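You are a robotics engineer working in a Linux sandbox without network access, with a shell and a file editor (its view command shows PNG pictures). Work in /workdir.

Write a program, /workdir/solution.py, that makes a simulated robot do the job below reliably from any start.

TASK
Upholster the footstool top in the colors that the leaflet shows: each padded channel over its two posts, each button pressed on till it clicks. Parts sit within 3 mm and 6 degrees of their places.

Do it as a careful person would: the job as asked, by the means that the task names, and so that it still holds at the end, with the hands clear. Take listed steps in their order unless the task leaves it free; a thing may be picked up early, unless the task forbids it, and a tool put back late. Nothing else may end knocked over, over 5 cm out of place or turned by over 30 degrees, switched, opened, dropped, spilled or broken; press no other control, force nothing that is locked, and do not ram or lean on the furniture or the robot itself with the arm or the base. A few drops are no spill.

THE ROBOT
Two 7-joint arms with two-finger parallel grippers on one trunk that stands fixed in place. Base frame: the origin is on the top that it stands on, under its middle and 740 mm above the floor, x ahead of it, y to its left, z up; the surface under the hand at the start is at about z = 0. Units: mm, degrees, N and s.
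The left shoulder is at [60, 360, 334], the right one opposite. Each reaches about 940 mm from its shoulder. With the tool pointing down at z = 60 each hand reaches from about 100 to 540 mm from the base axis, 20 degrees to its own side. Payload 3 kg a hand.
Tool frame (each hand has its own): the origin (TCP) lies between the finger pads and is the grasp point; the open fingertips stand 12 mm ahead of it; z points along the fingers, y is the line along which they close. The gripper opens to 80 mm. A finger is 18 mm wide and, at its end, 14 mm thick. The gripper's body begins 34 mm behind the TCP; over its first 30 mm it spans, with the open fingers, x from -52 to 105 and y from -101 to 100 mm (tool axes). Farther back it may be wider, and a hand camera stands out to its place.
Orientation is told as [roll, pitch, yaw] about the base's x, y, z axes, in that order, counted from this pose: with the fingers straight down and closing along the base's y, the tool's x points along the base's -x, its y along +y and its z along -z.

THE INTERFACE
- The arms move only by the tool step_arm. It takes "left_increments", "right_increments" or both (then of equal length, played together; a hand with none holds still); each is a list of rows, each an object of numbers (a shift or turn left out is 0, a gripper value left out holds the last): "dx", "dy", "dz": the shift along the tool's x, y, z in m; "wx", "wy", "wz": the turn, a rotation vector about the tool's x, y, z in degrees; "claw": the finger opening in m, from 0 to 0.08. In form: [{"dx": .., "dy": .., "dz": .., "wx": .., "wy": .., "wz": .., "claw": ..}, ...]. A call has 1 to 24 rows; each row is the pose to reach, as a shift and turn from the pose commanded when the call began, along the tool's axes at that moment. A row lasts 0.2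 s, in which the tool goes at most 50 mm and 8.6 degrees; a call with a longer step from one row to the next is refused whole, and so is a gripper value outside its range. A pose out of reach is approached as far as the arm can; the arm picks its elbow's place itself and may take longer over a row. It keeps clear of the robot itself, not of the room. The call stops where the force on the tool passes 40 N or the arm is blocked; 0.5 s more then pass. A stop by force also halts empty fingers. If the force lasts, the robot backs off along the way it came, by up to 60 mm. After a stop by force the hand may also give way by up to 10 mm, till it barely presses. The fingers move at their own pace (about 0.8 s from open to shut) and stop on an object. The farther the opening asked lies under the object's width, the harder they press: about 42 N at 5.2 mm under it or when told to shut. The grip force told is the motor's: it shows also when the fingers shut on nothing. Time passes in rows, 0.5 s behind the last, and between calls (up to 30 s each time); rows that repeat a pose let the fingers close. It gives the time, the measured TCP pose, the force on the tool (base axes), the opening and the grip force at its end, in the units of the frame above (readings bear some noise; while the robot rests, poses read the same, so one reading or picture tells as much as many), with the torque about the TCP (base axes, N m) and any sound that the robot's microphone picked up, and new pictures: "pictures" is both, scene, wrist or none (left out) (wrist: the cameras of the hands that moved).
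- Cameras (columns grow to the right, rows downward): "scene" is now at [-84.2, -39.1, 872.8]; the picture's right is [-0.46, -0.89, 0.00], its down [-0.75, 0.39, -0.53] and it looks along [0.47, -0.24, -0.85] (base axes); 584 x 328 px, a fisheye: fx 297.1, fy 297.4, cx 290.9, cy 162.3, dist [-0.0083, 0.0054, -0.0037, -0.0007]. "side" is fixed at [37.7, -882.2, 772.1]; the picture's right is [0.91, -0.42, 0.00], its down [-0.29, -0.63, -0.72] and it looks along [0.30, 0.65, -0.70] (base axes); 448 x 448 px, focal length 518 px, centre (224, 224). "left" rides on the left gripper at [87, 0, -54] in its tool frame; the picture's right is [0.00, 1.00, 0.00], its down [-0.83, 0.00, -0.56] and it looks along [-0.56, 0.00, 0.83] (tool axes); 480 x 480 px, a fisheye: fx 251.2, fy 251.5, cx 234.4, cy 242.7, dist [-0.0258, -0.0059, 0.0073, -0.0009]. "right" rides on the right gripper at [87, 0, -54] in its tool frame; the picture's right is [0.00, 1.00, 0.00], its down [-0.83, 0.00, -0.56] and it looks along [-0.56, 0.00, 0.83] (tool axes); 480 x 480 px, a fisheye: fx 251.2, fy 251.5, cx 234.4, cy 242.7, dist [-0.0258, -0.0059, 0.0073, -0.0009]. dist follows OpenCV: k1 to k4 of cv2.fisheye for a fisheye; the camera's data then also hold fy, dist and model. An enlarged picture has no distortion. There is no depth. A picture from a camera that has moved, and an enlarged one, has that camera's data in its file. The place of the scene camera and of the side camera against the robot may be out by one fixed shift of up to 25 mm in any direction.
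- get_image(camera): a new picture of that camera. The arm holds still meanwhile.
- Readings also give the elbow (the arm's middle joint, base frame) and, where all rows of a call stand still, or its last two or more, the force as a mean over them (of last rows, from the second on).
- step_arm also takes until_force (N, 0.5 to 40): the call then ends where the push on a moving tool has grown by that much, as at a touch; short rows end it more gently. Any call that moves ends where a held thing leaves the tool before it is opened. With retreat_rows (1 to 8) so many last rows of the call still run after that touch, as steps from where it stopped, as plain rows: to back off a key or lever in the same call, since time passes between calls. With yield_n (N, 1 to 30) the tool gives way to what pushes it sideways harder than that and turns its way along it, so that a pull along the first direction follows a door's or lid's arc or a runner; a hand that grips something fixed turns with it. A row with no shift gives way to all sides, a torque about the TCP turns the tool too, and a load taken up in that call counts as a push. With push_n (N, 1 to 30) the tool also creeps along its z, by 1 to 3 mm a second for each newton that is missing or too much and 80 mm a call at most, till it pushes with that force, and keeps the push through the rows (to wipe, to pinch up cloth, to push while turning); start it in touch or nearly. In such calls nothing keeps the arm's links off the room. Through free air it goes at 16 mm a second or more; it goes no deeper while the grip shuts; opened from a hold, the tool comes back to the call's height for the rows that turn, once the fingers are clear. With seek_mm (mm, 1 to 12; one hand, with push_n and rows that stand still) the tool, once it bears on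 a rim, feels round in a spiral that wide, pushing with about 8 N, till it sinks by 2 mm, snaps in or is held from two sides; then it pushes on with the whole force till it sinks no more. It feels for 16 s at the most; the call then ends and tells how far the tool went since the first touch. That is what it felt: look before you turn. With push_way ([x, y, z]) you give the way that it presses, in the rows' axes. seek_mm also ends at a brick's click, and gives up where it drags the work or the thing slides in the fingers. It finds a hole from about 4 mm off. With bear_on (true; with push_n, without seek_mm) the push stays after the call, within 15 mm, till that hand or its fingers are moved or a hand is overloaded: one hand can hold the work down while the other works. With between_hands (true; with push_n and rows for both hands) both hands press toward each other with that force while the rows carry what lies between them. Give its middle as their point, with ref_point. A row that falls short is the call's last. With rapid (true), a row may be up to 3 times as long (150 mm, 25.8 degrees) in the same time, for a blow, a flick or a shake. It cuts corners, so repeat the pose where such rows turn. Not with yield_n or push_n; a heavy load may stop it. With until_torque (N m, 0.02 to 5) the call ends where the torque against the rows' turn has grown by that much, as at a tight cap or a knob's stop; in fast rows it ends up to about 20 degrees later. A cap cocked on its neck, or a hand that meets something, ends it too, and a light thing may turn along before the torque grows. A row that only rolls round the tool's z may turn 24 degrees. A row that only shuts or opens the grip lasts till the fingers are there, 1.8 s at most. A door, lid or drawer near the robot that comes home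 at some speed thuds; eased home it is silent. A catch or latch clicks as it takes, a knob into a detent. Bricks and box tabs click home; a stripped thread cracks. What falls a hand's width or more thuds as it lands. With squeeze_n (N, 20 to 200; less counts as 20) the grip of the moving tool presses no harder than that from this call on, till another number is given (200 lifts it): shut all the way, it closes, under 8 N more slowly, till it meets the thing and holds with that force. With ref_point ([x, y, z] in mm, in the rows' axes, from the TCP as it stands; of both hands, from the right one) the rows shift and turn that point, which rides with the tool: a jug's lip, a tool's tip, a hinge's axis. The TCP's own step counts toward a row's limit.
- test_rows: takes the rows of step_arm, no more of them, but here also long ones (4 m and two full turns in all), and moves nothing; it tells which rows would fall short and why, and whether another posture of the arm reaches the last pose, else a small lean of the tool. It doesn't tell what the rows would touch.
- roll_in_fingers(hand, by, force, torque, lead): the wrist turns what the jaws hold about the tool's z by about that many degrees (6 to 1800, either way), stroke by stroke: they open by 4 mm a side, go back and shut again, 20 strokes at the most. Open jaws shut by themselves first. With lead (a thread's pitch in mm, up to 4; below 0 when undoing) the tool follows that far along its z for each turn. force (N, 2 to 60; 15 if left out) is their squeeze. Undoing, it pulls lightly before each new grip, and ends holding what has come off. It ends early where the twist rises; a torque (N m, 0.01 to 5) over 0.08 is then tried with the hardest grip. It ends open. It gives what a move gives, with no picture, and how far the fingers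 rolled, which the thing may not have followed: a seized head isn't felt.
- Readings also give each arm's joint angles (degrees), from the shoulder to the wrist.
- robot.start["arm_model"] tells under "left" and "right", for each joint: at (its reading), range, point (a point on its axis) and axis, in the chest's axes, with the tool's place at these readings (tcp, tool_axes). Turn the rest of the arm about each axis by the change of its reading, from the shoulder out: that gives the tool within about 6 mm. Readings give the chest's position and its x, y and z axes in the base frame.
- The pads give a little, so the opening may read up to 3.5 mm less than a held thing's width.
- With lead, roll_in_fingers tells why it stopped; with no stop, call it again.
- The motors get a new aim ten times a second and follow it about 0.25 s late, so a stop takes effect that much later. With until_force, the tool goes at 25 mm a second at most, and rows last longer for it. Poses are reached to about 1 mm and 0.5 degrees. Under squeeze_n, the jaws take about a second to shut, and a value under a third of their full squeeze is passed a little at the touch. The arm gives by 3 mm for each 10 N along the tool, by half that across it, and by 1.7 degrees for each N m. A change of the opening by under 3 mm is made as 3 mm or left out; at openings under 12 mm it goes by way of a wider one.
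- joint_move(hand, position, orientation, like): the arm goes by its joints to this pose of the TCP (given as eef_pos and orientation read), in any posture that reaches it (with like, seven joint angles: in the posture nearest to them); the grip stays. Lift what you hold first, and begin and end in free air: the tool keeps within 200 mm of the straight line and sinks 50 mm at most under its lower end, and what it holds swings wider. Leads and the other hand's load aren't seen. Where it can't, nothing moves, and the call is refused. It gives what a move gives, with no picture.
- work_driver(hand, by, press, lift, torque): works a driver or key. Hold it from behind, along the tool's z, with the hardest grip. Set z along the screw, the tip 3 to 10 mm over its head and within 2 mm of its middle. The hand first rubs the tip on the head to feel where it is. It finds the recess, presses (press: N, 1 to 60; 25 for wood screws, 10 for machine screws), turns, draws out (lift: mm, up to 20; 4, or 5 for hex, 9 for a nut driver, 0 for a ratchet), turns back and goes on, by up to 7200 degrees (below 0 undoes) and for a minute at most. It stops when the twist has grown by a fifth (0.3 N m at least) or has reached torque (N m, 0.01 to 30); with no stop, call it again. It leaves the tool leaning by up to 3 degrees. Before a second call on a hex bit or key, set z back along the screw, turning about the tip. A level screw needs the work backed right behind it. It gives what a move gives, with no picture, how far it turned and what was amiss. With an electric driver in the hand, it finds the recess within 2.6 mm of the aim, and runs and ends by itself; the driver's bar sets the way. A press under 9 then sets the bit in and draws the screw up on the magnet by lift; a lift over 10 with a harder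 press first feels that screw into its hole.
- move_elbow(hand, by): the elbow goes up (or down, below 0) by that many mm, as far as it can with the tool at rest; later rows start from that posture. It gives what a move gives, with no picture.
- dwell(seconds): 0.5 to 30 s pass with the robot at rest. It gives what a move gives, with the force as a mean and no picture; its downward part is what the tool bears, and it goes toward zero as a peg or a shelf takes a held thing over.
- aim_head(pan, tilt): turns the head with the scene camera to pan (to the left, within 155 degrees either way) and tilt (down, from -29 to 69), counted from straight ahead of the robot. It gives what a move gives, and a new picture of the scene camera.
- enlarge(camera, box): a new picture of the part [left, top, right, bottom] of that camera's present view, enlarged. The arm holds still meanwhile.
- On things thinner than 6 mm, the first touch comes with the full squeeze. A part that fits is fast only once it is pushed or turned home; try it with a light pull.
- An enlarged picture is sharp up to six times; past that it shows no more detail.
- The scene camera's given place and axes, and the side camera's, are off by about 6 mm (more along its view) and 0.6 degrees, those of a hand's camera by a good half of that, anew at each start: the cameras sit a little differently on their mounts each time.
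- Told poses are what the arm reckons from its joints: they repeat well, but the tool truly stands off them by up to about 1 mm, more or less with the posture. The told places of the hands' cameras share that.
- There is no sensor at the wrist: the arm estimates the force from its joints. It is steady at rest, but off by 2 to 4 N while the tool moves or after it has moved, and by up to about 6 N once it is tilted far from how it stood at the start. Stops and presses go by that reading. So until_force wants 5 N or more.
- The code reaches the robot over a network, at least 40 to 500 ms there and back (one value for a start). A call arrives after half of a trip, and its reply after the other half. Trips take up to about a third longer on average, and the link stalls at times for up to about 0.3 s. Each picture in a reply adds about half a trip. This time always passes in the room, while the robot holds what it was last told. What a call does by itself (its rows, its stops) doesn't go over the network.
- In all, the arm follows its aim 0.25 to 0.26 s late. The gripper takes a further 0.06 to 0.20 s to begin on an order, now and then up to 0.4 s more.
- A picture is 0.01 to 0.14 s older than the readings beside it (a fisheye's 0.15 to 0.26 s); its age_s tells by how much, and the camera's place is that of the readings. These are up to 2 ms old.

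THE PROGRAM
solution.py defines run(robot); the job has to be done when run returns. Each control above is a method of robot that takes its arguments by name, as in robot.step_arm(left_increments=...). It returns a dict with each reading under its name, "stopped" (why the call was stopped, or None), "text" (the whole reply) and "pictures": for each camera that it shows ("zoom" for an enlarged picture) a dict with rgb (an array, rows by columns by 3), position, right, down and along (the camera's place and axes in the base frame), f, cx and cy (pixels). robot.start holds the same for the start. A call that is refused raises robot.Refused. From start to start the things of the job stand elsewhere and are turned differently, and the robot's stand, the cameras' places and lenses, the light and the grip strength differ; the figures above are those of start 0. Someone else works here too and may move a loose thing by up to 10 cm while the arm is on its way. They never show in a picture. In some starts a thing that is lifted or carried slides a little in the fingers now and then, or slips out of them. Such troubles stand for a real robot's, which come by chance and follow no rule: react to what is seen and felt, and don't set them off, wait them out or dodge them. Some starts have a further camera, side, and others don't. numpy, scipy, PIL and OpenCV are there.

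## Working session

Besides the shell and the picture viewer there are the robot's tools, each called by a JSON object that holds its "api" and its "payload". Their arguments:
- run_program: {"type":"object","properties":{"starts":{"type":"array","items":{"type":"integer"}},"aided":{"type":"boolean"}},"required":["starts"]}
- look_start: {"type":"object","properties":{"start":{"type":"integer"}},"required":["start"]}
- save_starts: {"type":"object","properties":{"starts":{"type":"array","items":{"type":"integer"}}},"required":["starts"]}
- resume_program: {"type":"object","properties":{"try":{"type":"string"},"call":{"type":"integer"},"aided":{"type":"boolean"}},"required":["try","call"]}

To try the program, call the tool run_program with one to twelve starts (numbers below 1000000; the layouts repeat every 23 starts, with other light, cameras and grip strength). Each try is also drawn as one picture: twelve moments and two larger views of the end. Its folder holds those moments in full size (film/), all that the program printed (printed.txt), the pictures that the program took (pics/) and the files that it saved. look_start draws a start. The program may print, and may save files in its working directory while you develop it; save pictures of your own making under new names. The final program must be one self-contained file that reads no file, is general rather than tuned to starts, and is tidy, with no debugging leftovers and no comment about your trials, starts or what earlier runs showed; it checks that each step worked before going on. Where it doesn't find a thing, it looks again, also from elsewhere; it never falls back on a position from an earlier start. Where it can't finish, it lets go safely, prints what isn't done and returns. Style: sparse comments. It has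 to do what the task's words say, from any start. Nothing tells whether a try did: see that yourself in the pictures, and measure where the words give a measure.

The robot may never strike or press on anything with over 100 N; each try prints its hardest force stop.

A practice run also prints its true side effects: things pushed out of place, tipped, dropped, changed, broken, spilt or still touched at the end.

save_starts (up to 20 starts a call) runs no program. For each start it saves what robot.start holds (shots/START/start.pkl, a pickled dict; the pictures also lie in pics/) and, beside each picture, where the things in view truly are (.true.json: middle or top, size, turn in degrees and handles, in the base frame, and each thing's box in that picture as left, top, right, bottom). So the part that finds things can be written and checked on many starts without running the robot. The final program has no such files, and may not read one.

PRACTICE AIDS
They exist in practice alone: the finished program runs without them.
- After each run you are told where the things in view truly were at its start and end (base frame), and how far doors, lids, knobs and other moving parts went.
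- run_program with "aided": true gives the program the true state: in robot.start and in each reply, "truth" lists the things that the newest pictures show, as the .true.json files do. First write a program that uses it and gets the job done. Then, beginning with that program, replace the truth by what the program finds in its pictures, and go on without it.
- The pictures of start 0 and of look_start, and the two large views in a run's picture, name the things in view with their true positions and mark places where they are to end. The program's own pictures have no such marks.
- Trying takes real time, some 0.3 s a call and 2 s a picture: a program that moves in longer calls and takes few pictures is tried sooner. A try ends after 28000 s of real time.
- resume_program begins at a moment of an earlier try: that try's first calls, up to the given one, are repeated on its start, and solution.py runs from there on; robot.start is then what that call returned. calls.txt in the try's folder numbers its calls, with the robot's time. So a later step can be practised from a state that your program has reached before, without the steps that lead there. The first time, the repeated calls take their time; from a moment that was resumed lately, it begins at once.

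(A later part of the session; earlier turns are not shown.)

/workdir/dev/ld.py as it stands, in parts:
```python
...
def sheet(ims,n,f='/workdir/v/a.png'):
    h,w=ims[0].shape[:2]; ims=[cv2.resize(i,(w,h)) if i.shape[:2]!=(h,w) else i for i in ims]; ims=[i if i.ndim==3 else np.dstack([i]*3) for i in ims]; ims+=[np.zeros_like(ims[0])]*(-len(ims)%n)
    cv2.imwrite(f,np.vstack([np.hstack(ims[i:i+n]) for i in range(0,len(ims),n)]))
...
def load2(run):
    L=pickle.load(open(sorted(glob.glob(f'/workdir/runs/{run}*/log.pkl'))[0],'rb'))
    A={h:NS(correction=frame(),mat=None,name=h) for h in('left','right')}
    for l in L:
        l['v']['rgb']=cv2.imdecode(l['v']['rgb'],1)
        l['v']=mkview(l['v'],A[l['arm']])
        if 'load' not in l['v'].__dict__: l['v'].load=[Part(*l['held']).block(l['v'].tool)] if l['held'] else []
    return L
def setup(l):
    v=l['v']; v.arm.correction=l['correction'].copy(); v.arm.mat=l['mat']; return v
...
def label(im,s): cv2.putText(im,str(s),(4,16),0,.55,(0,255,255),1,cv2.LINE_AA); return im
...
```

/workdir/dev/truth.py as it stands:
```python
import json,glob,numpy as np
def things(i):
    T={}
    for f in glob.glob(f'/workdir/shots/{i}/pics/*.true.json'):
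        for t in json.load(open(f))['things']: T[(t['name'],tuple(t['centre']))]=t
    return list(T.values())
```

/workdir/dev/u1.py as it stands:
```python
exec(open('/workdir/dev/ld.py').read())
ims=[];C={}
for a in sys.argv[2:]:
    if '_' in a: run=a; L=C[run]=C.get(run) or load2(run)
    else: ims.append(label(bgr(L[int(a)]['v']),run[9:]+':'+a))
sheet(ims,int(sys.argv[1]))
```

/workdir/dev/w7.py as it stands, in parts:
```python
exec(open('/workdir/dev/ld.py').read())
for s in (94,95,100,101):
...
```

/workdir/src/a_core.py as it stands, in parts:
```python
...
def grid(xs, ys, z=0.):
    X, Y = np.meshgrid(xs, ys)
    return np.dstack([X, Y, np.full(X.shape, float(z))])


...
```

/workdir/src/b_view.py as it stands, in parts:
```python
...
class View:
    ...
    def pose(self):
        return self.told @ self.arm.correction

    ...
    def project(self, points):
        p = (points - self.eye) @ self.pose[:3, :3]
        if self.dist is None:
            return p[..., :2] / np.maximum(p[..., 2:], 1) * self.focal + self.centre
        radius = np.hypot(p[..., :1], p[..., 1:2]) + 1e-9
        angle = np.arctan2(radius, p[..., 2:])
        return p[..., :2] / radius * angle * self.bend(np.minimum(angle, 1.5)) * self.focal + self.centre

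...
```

{"api": "run_program", "payload": {"starts": [102,103,104,108,109], "aided": true}}

```text
start 102: the program ran to its end; ended at 619 s after 387 calls; force stops 0; side effects: none; picture: runs/021_start102/film.png
truly, at the start (base frame, mm): footstool board middle [221.0, -160.0, 25.0], turned -133.0 degrees; padded channel middle [207.0, 52.0, 16.0], turned -48.0 degrees; padded channel middle [133.0, 136.0, 16.0], turned -41.0 degrees; padded channel middle [577.0, -349.0, 16.0], turned 51.0 degrees; padded channel middle [383.0, -223.0, 16.0], turned -46.0 degrees; covered button middle [187.0, 316.0, 7.0], turned 91.0 degrees; covered button middle [49.0, 203.0, 7.0], turned -127.0 degrees; covered button middle [290.0, 253.0, 7.0], turned 121.0 degrees; covered button middle [320.0, 21.0, 7.0], turned 151.0 degrees; covered button middle [436.0, -86.0, 7.0], turned 164.0 degrees; covered button middle [675.0, -206.0, 7.0], turned -81.0 degrees; covered button middle [746.0, -274.0, 7.0], turned 93.0 degrees; covered button middle [390.0, -487.0, 7.0], turned 61.0 degrees; leaflet middle [510.0, 86.0, 133.0], turned -45.0 degrees; wiring chart middle [680.0, 256.0, 195.0], turned 135.0 degrees
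truly, at the end (base frame, mm): footstool board middle [221.0, -160.0, 25.0], turned -133.0 degrees; padded channel middle [279.0, -96.0, 30.0], turned -133.0 degrees; padded channel middle [241.0, -138.0, 30.0], turned 47.0 degrees; padded channel middle [202.0, -179.0, 30.0], turned -133.0 degrees; padded channel middle [166.0, -187.0, 58.0], turned -132.0 degrees; covered button middle [151.0, 208.0, 7.0], turned 176.0 degrees; covered button middle [168.0, 30.0, 13.0], turned 90.0 degrees; covered button middle [266.0, -395.0, 13.0], turned 135.0 degrees; covered button middle [237.0, -60.0, 55.0], turned -131.0 degrees; covered button middle [436.0, -86.0, 7.0], turned 164.0 degrees; covered button middle [373.0, -189.0, 7.0], turned -158.0 degrees; covered button middle [166.0, -15.0, 7.0], turned 131.0 degrees; covered button middle [157.0, -164.0, 87.0], turned -46.0 degrees
#63 the teal channel is not where it was
#95 the cream channel cannot be brought to its place in this grip
#183 DROP board channel orange (182.8 -171.5 92.1 y42.0 t0.1) [42, 43, 44] ([166.0, -187.0, 58.0], -132.0, 41)
#217 DROP tilt button cream (162.6 30.2 127.3 y89.3 t79.1) [48, 49, 50] ([168.0, 30.0, 13.0], 90.0, 90)
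#245 DROP board button orange (238.0 -60.2 105.4 y-112.0 t0.1) [54, 55, 56] ([237.0, -60.0, 55.0], -131.0, 8)
#279 DROP board button grey (155.0 -166.0 105.2 y-151.7 t0.2) [60, 61] ([157.0, -164.0, 87.0], -46.0, 16)
#303 DROP tilt button cream (137.7 222.3 126.0 y45.3 t71.3) [] ([151.0, 208.0, 7.0], 176.0, 180)
#331 DROP board button teal (350.8 -168.3 105.1 y-123.6 t0.3) [68, 69, 70] ([373.0, -189.0, 7.0], -158.0, 180)
#358 DROP board button grey (226.2 -54.7 105.2 y62.8 t0.1) [74, 75, 76] ([166.0, -15.0, 7.0], 131.0, 0)
#383 DROP tilt button orange (260.5 -400.3 125.9 y117.2 t89.7) [] ([266.0, -395.0, 13.0], 135.0, 90)
#383 Not done: channel 4, button 1, button 2, button 3, button 4, button 5, button 6, button 7, button 8
views 80 cpu 78 MB 435

start 103: the program ran to its end; ended at 304 s after 165 calls; force stops 0; side effects: fs orange is still touched; picture: runs/021_start103/film.png
truly, at the start (base frame, mm): footstool board middle [236.0, -164.0, 25.0], turned 46.0 degrees; padded channel middle [234.0, 55.0, 16.0], turned -49.0 degrees; padded channel middle [168.0, 102.0, 16.0], turned -44.0 degrees; padded channel middle [530.0, -243.0, 16.0], turned -53.0 degrees; padded channel middle [393.0, -218.0, 16.0], turned -42.0 degrees; covered button middle [10.0, 203.0, 7.0], turned 162.0 degrees; covered button middle [76.0, -83.0, 7.0], turned -21.0 degrees; covered button middle [370.0, 261.0, 7.0], turned -68.0 degrees; covered button middle [102.0, 179.0, 7.0], turned -106.0 degrees; covered button middle [526.0, -352.0, 7.0], turned -69.0 degrees; covered button middle [596.0, -282.0, 7.0], turned 169.0 degrees; covered button middle [651.0, -309.0, 7.0], turned 97.0 degrees; covered button middle [601.0, -393.0, 7.0], turned -143.0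 degrees; leaflet middle [535.0, 63.0, 133.0], turned -46.0 degrees
truly, at the end (base frame, mm): footstool board middle [236.0, -164.0, 25.0], turned 46.0 degrees; padded channel middle [172.0, -181.0, 50.0], turned -136.0 degrees; padded channel middle [290.0, -450.0, 16.0], turned 180.0 degrees; padded channel middle [280.0, -215.0, 52.0], turned -150.0 degrees; padded channel middle [540.0, -208.0, 88.0], turned -42.0 degrees; covered button middle [10.0, 203.0, 7.0], turned 162.0 degrees; covered button middle [76.0, -83.0, 7.0], turned -21.0 degrees; covered button middle [370.0, 261.0, 7.0], turned -68.0 degrees; covered button middle [102.0, 179.0, 7.0], turned -106.0 degrees; covered button middle [526.0, -352.0, 7.0], turned -69.0 degrees; covered button middle [596.0, -282.0, 7.0], turned 169.0 degrees; covered button middle [651.0, -309.0, 7.0], turned 97.0 degrees; covered button middle [601.0, -393.0, 7.0], turned -143.0 degrees; leaflet middle [535.0, 63.0, 133.0], turned -46.0 degrees
#82 DROP board channel teal (176.5 -174.2 92.2 y41.4 t0.3) [19, 20] ([172.0, -181.0, 51.0], -133.0, 39)
#118 DROP tilt channel cream (300.3 -449.6 150.1 y0.2 t81.1) [24, 25, 26] ([290.0, -450.0, 16.0], 180.0, 0)
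#151 DROP board channel grey (281.3 -217.1 91.9 y-145.7 t0.2) [30, 31, 32] ([280.0, -215.0, 52.0], -151.0, 34)
#163 Traceback (most recent call last):
  File "solution.py", line 1813, in run
    try: _run(robot)
         ~~~~^^^^^^^
  File "solution.py", line 1653, in run
    job.work()
    ~~~~~~~~^^
  File "solution.py", line 1702, in _work
    self.persist(drop, 'channel', self.design[0][slot], 'board' if k == 0 or k == 2 else 'tilt')
    ~~~~~~~~~~~~^^^^^^^^^^^^^^^^^^^^^^^^^^^^^^^^^^^^^^^^^^^^^^^^^^^^^^^^^^^^^^^^^^^^^^^^^^^^^^^^
  File "solution.py", line 1629, in persist
    return step(*arguments)
  File "solution.py", line 1679, in drop
    spot = bench.free_spots(kind, rig.pose(arm)[:3, 3])[r.integers(20)][:3, 3]
           ~~~~~~~~~~~~~~~~~~~~~~~~~~~~~~~~~~~~~~~~~~~~^^^^^^^^^^^^^^^^
IndexError: list index out of range

views 36 cpu 36 MB 438

start 104: the program ran to its end; ended at 1260 s after 688 calls; force stops 0; side effects: none; picture: runs/021_start104/film.png
truly, at the start (base frame, mm): footstool board middle [325.0, -81.0, 25.0], turned -45.0 degrees; padded channel middle [195.0, 58.0, 16.0], turned -45.0 degrees; padded channel middle [95.0, 114.0, 16.0], turned -43.0 degrees; padded channel middle [480.0, -457.0, 16.0], turned 129.0 degrees; padded channel middle [485.0, -270.0, 16.0], turned -64.0 degrees; covered button middle [311.0, 243.0, 7.0], turned 75.0 degrees; covered button middle [185.0, -186.0, 7.0], turned 0.0 degrees; covered button middle [21.0, 163.0, 7.0], turned 132.0 degrees; covered button middle [90.0, 211.0, 7.0], turned 87.0 degrees; covered button middle [321.0, -288.0, 7.0], turned 133.0 degrees; covered button middle [698.0, -266.0, 7.0], turned -109.0 degrees; covered button middle [625.0, -291.0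, 7.0], turned -13.0 degrees; covered button middle [653.0, -218.0, 7.0], turned 112.0 degrees; leaflet middle [518.0, 41.0, 133.0], turned -43.0 degrees; wiring chart middle [680.0, 256.0, 195.0], turned 135.0 degrees
truly, at the end (base frame, mm): footstool board middle [325.0, -81.0, 25.0], turned -45.0 degrees; padded channel middle [265.0, -21.0, 30.0], turned -45.0 degrees; padded channel middle [304.0, -60.0, 30.0], turned -45.0 degrees; padded channel middle [343.0, -101.0, 30.0], turned 135.0 degrees; padded channel middle [407.0, -200.0, 28.0], turned -46.0 degrees; covered button middle [210.0, 216.0, 13.0], turned 0.0 degrees; covered button middle [240.0, -216.0, 13.0], turned -97.0 degrees; covered button middle [178.0, 42.0, 7.0], turned -37.0 degrees; covered button middle [-189.0, -111.0, 7.0], turned -162.0 degrees; covered button middle [321.0, -288.0, 7.0], turned 133.0 degrees; covered button middle [222.0, 87.0, 7.0], turned -123.0 degrees; covered button middle [247.0, -54.0, 54.0], turned 69.0 degrees; covered button middle [384.0, -145.0, 21.0], turned 6.0 degrees
#79 the cream channel is not where it was
#97 the cream channel slipped out of the fingers
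#162 no cream channel is in sight
#227 no cream channel is in sight
#301 no cream channel is in sight
#384 no cream channel is in sight
#423 there is nowhere to look from
#423 there is nowhere to look from
#472 DROP board channel orange (376.1 -180.9 91.9 y-27.9 t0.2) [95, 96, 97] ([407.0, -200.0, 28.0], -46.0, 34)
#492 DROP tilt button cream (194.8 -239.7 122.2 y-91.1 t81.2) [] ([240.0, -216.0, 13.0], -97.0, 90)
#512 the orange button slipped out of the fingers
#550 DROP board button orange (218.2 -36.6 105.6 y111.4 t0.3) [107, 108, 109] ([178.0, 42.0, 7.0], -37.0, 0)
#578 DROP board button grey (403.2 -163.1 105.1 y-53.5 t0.2) [113, 114, 115] ([384.0, -145.0, 21.0], 6.0, 180)
#603 DROP tilt button cream (209.8 224.8 123.0 y175.4 t86.9) [119] ([210.0, 216.0, 13.0], 0.0, 90)
#630 DROP board button teal (273.2 38.1 105.1 y-70.5 t0.1) [123, 124, 125] ([222.0, 87.0, 7.0], -123.0, 0)
#656 DROP board button grey (245.2 -51.1 105.1 y117.2 t0.1) [129, 130, 131] ([247.0, -54.0, 54.0], 69.0, 27)
#684 DROP tilt button orange (-170.3 -130.5 123.7 y31.8 t88.8) [135, 136, 137] ([-189.0, -111.0, 7.0], -162.0, 180)
#684 Not done: channel 2, channel 4, button 1, button 2, button 3, button 4, button 5, button 6, button 7, button 8
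views 138 cpu 100 MB 432

start 108: the program ran to its end; ended at 513 s after 350 calls; force stops 0; side effects: none; picture: runs/021_start108/film.png
truly, at the start (base frame, mm): footstool board middle [323.0, -116.0, 25.0], turned -45.0 degrees; padded channel middle [215.0, 50.0, 16.0], turned -52.0 degrees; padded channel middle [116.0, 132.0, 16.0], turned -59.0 degrees; padded channel middle [570.0, -275.0, 16.0], turned -54.0 degrees; padded channel middle [445.0, -278.0, 16.0], turned -48.0 degrees; covered button middle [97.0, -28.0, 7.0], turned 160.0 degrees; covered button middle [266.0, 208.0, 7.0], turned -77.0 degrees; covered button middle [223.0, 247.0, 7.0], turned 180.0 degrees; covered button middle [215.0, -217.0, 7.0], turned -171.0 degrees; covered button middle [264.0, -414.0, 7.0], turned 111.0 degrees; covered button middle [611.0, -375.0, 7.0], turned 13.0 degrees; covered button middle [584.0, -432.0, 7.0], turned -36.0 degrees; covered button middle [431.0, -497.0, 7.0], turned -30.0 degrees; leaflet middle [584.0, 12.0, 133.0], turned -42.0 degrees; wiring chart middle [680.0, 256.0, 195.0], turned 135.0 degrees
truly, at the end (base frame, mm): footstool board middle [323.0, -116.0, 25.0], turned -46.0 degrees; padded channel middle [263.0, -54.0, 30.0], turned -46.0 degrees; padded channel middle [301.0, -96.0, 30.0], turned -46.0 degrees; padded channel middle [342.0, -137.0, 30.0], turned -46.0 degrees; padded channel middle [247.0, 63.0, 16.0], turned 130.0 degrees; covered button middle [123.0, -95.0, 7.0], turned 97.0 degrees; covered button middle [544.0, -276.0, 7.0], turned -3.0 degrees; covered button middle [246.0, 257.0, 7.0], turned 85.0 degrees; covered button middle [354.0, -223.0, 21.0], turned -83.0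 degrees; covered button middle [264.0, -414.0, 7.0], turned 111.0 degrees; covered button middle [299.0, -23.0, 56.0], turned -23.0 degrees; covered button middle [133.0, -157.0, 7.0], turned -55.0 degrees; covered button middle [302.0, -85.0, 53.0], turned 89.0 degrees; wiring chart middle [680.0, 256.0, 195.0], turned 135.0 degrees; leaflet middle [584.0, 12.0, 133.0], turned -42.0 degrees
#143 DROP board channel orange (293.5 1.8 91.8 y-50.6 t0.1) [37, 38, 39] ([247.0, 63.0, 16.0], 130.0, 180)
#174 DROP tilt button cream (109.9 -79.1 133.3 y44.7 t66.0) [43, 44, 45] ([123.0, -95.0, 7.0], 97.0, 180)
#181 the left arm would fall short
#205 DROP board button orange (331.3 -198.7 105.5 y133.1 t0.3) [49, 50, 51] ([354.0, -223.0, 21.0], -83.0, 180)
#239 DROP board button grey (180.4 -108.3 105.3 y-67.5 t0.1) [55, 56, 57] ([133.0, -157.0, 7.0], -55.0, 0)
#267 DROP tilt button cream (499.6 -229.5 124.0 y-130.0 t88.8) [61, 62, 63] ([544.0, -276.0, 7.0], -3.0, 0)
#291 DROP board button teal (297.0 -23.3 105.3 y-79.3 t0.2) [67, 68, 69] ([299.0, -23.0, 56.0], -23.0, 12)
#316 DROP board button grey (302.4 -84.5 105.1 y134.6 t0.1) [73, 74, 75] ([302.0, -85.0, 53.0], 89.0, 0)
#350 DROP tilt button orange (270.0 284.9 122.7 y177.8 t83.5) [79, 80] ([246.0, 257.0, 7.0], 85.0, 180)
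#350 Not done: channel 4, button 1, button 2, button 3, button 4, button 5, button 6, button 7, button 8
views 81 cpu 62 MB 435

start 109: the program ran to its end; ended at 1432 s after 696 calls; force stops 0; side effects: none; picture: runs/021_start109/film.png
truly, at the start (base frame, mm): footstool board middle [325.0, -100.0, 25.0], turned -132.0 degrees; padded channel middle [166.0, 7.0, 16.0], turned 124.0 degrees; padded channel middle [124.0, 111.0, 16.0], turned -45.0 degrees; padded channel middle [559.0, -280.0, 16.0], turned -52.0 degrees; padded channel middle [470.0, -176.0, 16.0], turned -40.0 degrees; covered button middle [-8.0, 81.0, 7.0], turned -118.0 degrees; covered button middle [205.0, 225.0, 7.0], turned 13.0 degrees; covered button middle [97.0, 200.0, 7.0], turned -154.0 degrees; covered button middle [222.0, 337.0, 7.0], turned -14.0 degrees; covered button middle [297.0, -407.0, 7.0], turned -149.0 degrees; covered button middle [625.0, -414.0, 7.0], turned -168.0 degrees; covered button middle [441.0, -352.0, 7.0], turned -106.0 degrees; covered button middle [656.0, -154.0, 7.0], turned 26.0 degrees; leaflet middle [504.0, 93.0, 133.0], turned -43.0 degrees; wiring chart middle [680.0, 256.0, 195.0], turned 135.0 degrees
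truly, at the end (base frame, mm): footstool board middle [325.0, -100.0, 25.0], turned -132.0 degrees; padded channel middle [383.0, -36.0, 30.0], turned 48.0 degrees; padded channel middle [345.0, -78.0, 30.0], turned -132.0 degrees; padded channel middle [307.0, -120.0, 30.0], turned 48.0 degrees; padded channel middle [405.0, -115.0, 63.0], turned 56.0 degrees; covered button middle [-149.0, 120.0, 7.0], turned -15.0 degrees; covered button middle [193.0, 35.0, 7.0], turned -93.0 degrees; covered button middle [164.0, -184.0, 13.0], turned 140.0 degrees; covered button middle [561.0, -113.0, 13.0], turned -170.0 degrees; covered button middle [297.0, -407.0, 7.0], turned -149.0 degrees; covered button middle [258.0, -269.0, 13.0], turned -38.0 degrees; covered button middle [347.0, -303.0, 7.0], turned -8.0 degrees; covered button middle [212.0, 5.0, 13.0], turned -153.0 degrees; leaflet middle [504.0, 93.0, 133.0], turned -43.0 degrees; wiring chart middle [680.0, 256.0, 195.0], turned 135.0 degrees
#85 the cream channel slipped out of the fingers
#156 DROP board channel orange (402.4 -112.7 92.2 y56.4 t0.1) [41, 42, 43] ([405.0, -115.0, 63.0], 56.0, 6)
#190 DROP tilt button cream (164.7 30.0 122.8 y-89.7 t81.4) [47, 48, 49] ([193.0, 35.0, 7.0], -93.0, 180)
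#218 DROP board button orange (194.4 -149.0 105.2 y-104.6 t0.1) [53, 54, 55] ([164.0, -184.0, 13.0], 140.0, 90)
#252 DROP board button grey (319.2 -257.5 105.2 y70.7 t0.2) [59, 60, 61] ([347.0, -303.0, 7.0], -8.0, 0)
#294 DROP tilt button cream (-133.1 119.4 131.0 y-89.6 t64.7) [65, 66, 67] ([-149.0, 120.0, 7.0], -15.0, 180)
#330 DROP board button teal (285.0 -237.5 105.3 y74.0 t0.3) [71, 72, 73] ([258.0, -269.0, 13.0], -38.0, 101)
#355 DROP board button grey (273.6 -43.2 105.3 y-105.8 t0.1) [77, 78, 79] ([212.0, 5.0, 13.0], -153.0, 90)
#377 the orange button slipped out of the fingers
#440 no orange button is in sight
#517 no orange button is in sight
#565 the right arm finds no clear route
#641 the left arm finds no clear route
#687 there is nowhere to look from
#687 there is nowhere to look from
#687 there is nowhere to look from
#687 Not done: channel 4, button 1, button 2, button 3, button 4, button 5, button 6, button 7, button 8
views 140 cpu 161 MB 434
```

```bash
cd /workdir; tail -24 v/mem.txt | head -12; export OMP_NUM_THREADS=1 OPENBLAS_NUM_THREADS=1; python3 dev/u1.py 3 021_start108 37 49 021_start104 113 021_start109 71 021_start103 30 021_start102 68;  grep -h -B3 -A1 SLIP runs/021*/trace.txt | cut -c1-220
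```

```text
Mem:            3984         559        3425          13         225        3425
 8.9 246068 python3.13
 0.5 15776 process_api
 0.1 15720 python3.13
21:20:07
Mem:            3984         530        3462          13         217        3454
 9.6 246132 python3.13
 0.1 15720 python3.13
 0.7 15084 python3.13
21:21:07
Mem:            3984         521        3489          13         194        3462
 9.3 246132 python3.13
  95  155.6   view 27 (304.9 -60.1 88.7 y-135.6 t0.1)
  95  155.6   check_load -> cream channel(-0.6 0.1 30.9 y89.9 t0.1)1.00
  95  155.6   track -> True(324.5 -80.9 0.2 y-45.3 t0.0)
  97  161.4       SLIP step_arm stopped in row 13 (right hand): the held thing left the tool; the commanded pose is now th None [306.0, -60.8, 28.3] None
  97  161.4 PRINT the cream channel slipped out of the fingers
--
 507  969.9  sight -> orange button(89.7 211.1 0.0 y36.0 t0.0)2.50
 510  973.9  view 103 (90.2 210.6 16.6 y132.3 t9.8)
 510  973.9  check_load -> orange button(1.5 0.2 16.6 y90.0 t10.0)1.00
 512  978.6    SLIP joint_move stopped (right hand): the held thing left the tool; the commanded pose is now the measured thud [145.2, 151.2, 85.4] [298.9, -39.3, 121.7]
 512  978.6 PRINT the orange button slipped out of the fingers
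--
  81  151.7   sight -> cream channel(123.5 111.4 0.0 y135.4 t0.0)2.50
  84  157.1   view 24 (123.6 110.9 31.6 y-134.2 t0.4)
  84  157.1   check_load -> cream channel(-0.4 -0.0 31.6 y90.0 t0.0)1.00
  85  159.8      SLIP step_arm stopped in row 5 (right hand): the held thing left the tool; the commanded pose is now the None [123.5, 110.4, 54.6] None
  85  159.8 PRINT the cream channel slipped out of the fingers
--
 370  703.4  sight -> orange button(221.1 338.1 0.0 y-1.8 t0.0)2.50
 373  707.9  view 82 (221.1 338.2 16.9 y124.4 t20.1)
 373  707.9  check_load -> orange button(5.7 0.2 15.9 y90.0 t20.0)1.00
 377  716.8    SLIP joint_move stopped (right hand): the held thing left the tool; the commanded pose is now the measured thud [468.7, -99.1, 125.8] [570.0, -270.0, 125.0]
 377  716.8 PRINT the orange button slipped out of the fingers
```

View /workdir/v/a.png

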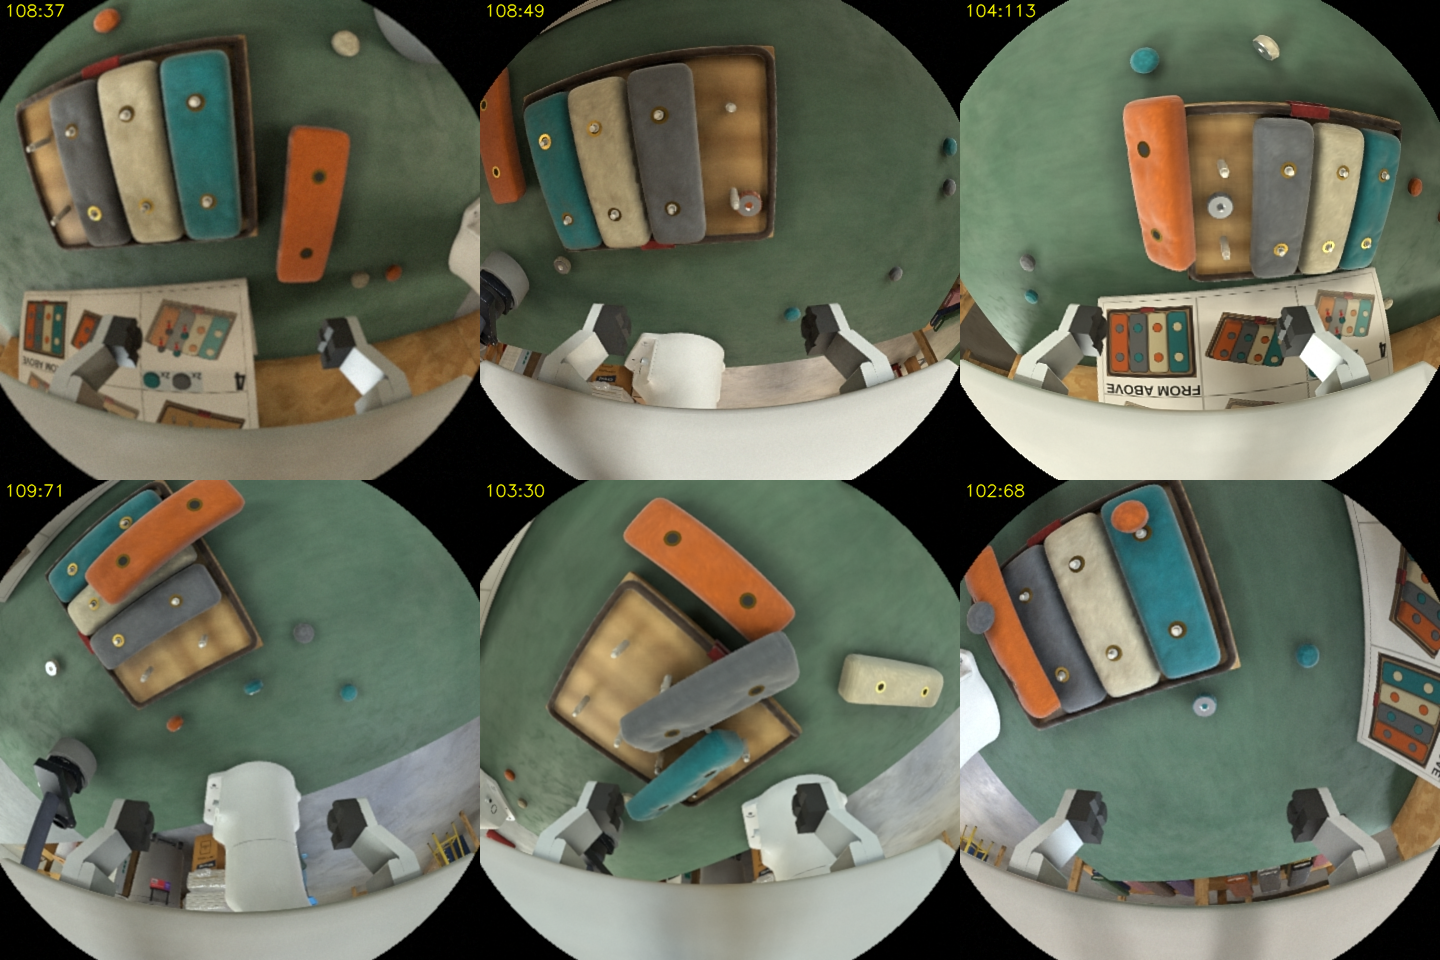

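```bash
cd /workdir && pkill -f "sleep 60"; pkill -f "free -m"; export OMP_NUM_THREADS=1 OPENBLAS_NUM_THREADS=1; cat > dev/drops.py <<'E'
import re,ast
def drops(pat='021_'):
    out=[]
    for f in sorted(glob.glob(f'/workdir/runs/{pat}*/printed.txt')):
        run=f.split('/')[-2]; L=None
        for l in open(f):
            m=re.match(r'#\d+ DROP (\w+) (\w+) (\w+) \((.*?)\) (\[.*?\]) (.*)',l)
            if m and ast.literal_eval(m[5]):
                L=L or load2(run); c,yaw,tilt=ast.literal_eval(m[6]); ids=ast.literal_eval(m[5])
                out.append(NS(run=run[9:],kind=m[2],colour=m[3],at=np.array(m[4].split()[:3],float),ids=ids,L=[L[i] for i in ids],centre=np.array(c),yaw=yaw,tilt=tilt))
    return out
def crop(v,c,half,n=200):
    z=(c-v.eye)/np.linalg.norm(c-v.eye); x=np.cross(v.pose[:3,1],z); x/=np.linalg.norm(x); y=np.cross(z,x)
    g=grid(*[np.linspace(-half,half,n)]*2); P=c+g[...,:1]*x+g[...,1:2]*y
    return cv2.remap(v.rgb,v.project(P).astype(np.float32),None,cv2.INTER_CUBIC)[...,::-1].copy(), (lambda p:(lambda r:(np.stack([r@x,r@y],-1)/(r@z)[...,None]*np.linalg.norm(c-v.eye)+half)/2/half*(n-1))(p-v.eye))
E
cat > dev/w8.py <<'E'
exec(open('/workdir/dev/ld.py').read()); exec(open('/workdir/dev/drops.py').read())
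ims=[]
for d in drops():
    if d.kind=='button' and d.tilt>20:
        for l in (d.L*3)[:3]:
            im=crop(setup(l),d.centre,24,130)[0]; cv2.putText(im,'%s %s %d'%(d.run,d.colour,d.tilt),(0,10),0,.4,(0,255,255)); ims.append(im)
sheet(ims,12)
ims=[]
for d in drops():
    if d.kind=='channel' and d.tilt in(180,0,6):
        for l in d.L: ims.append(label(crop(setup(l),d.centre,95,400)[0],d.tilt))
sheet(ims[:6],3,'/workdir/v/b.png')
E
python3 dev/w8.py
```

```text
(no output)
```

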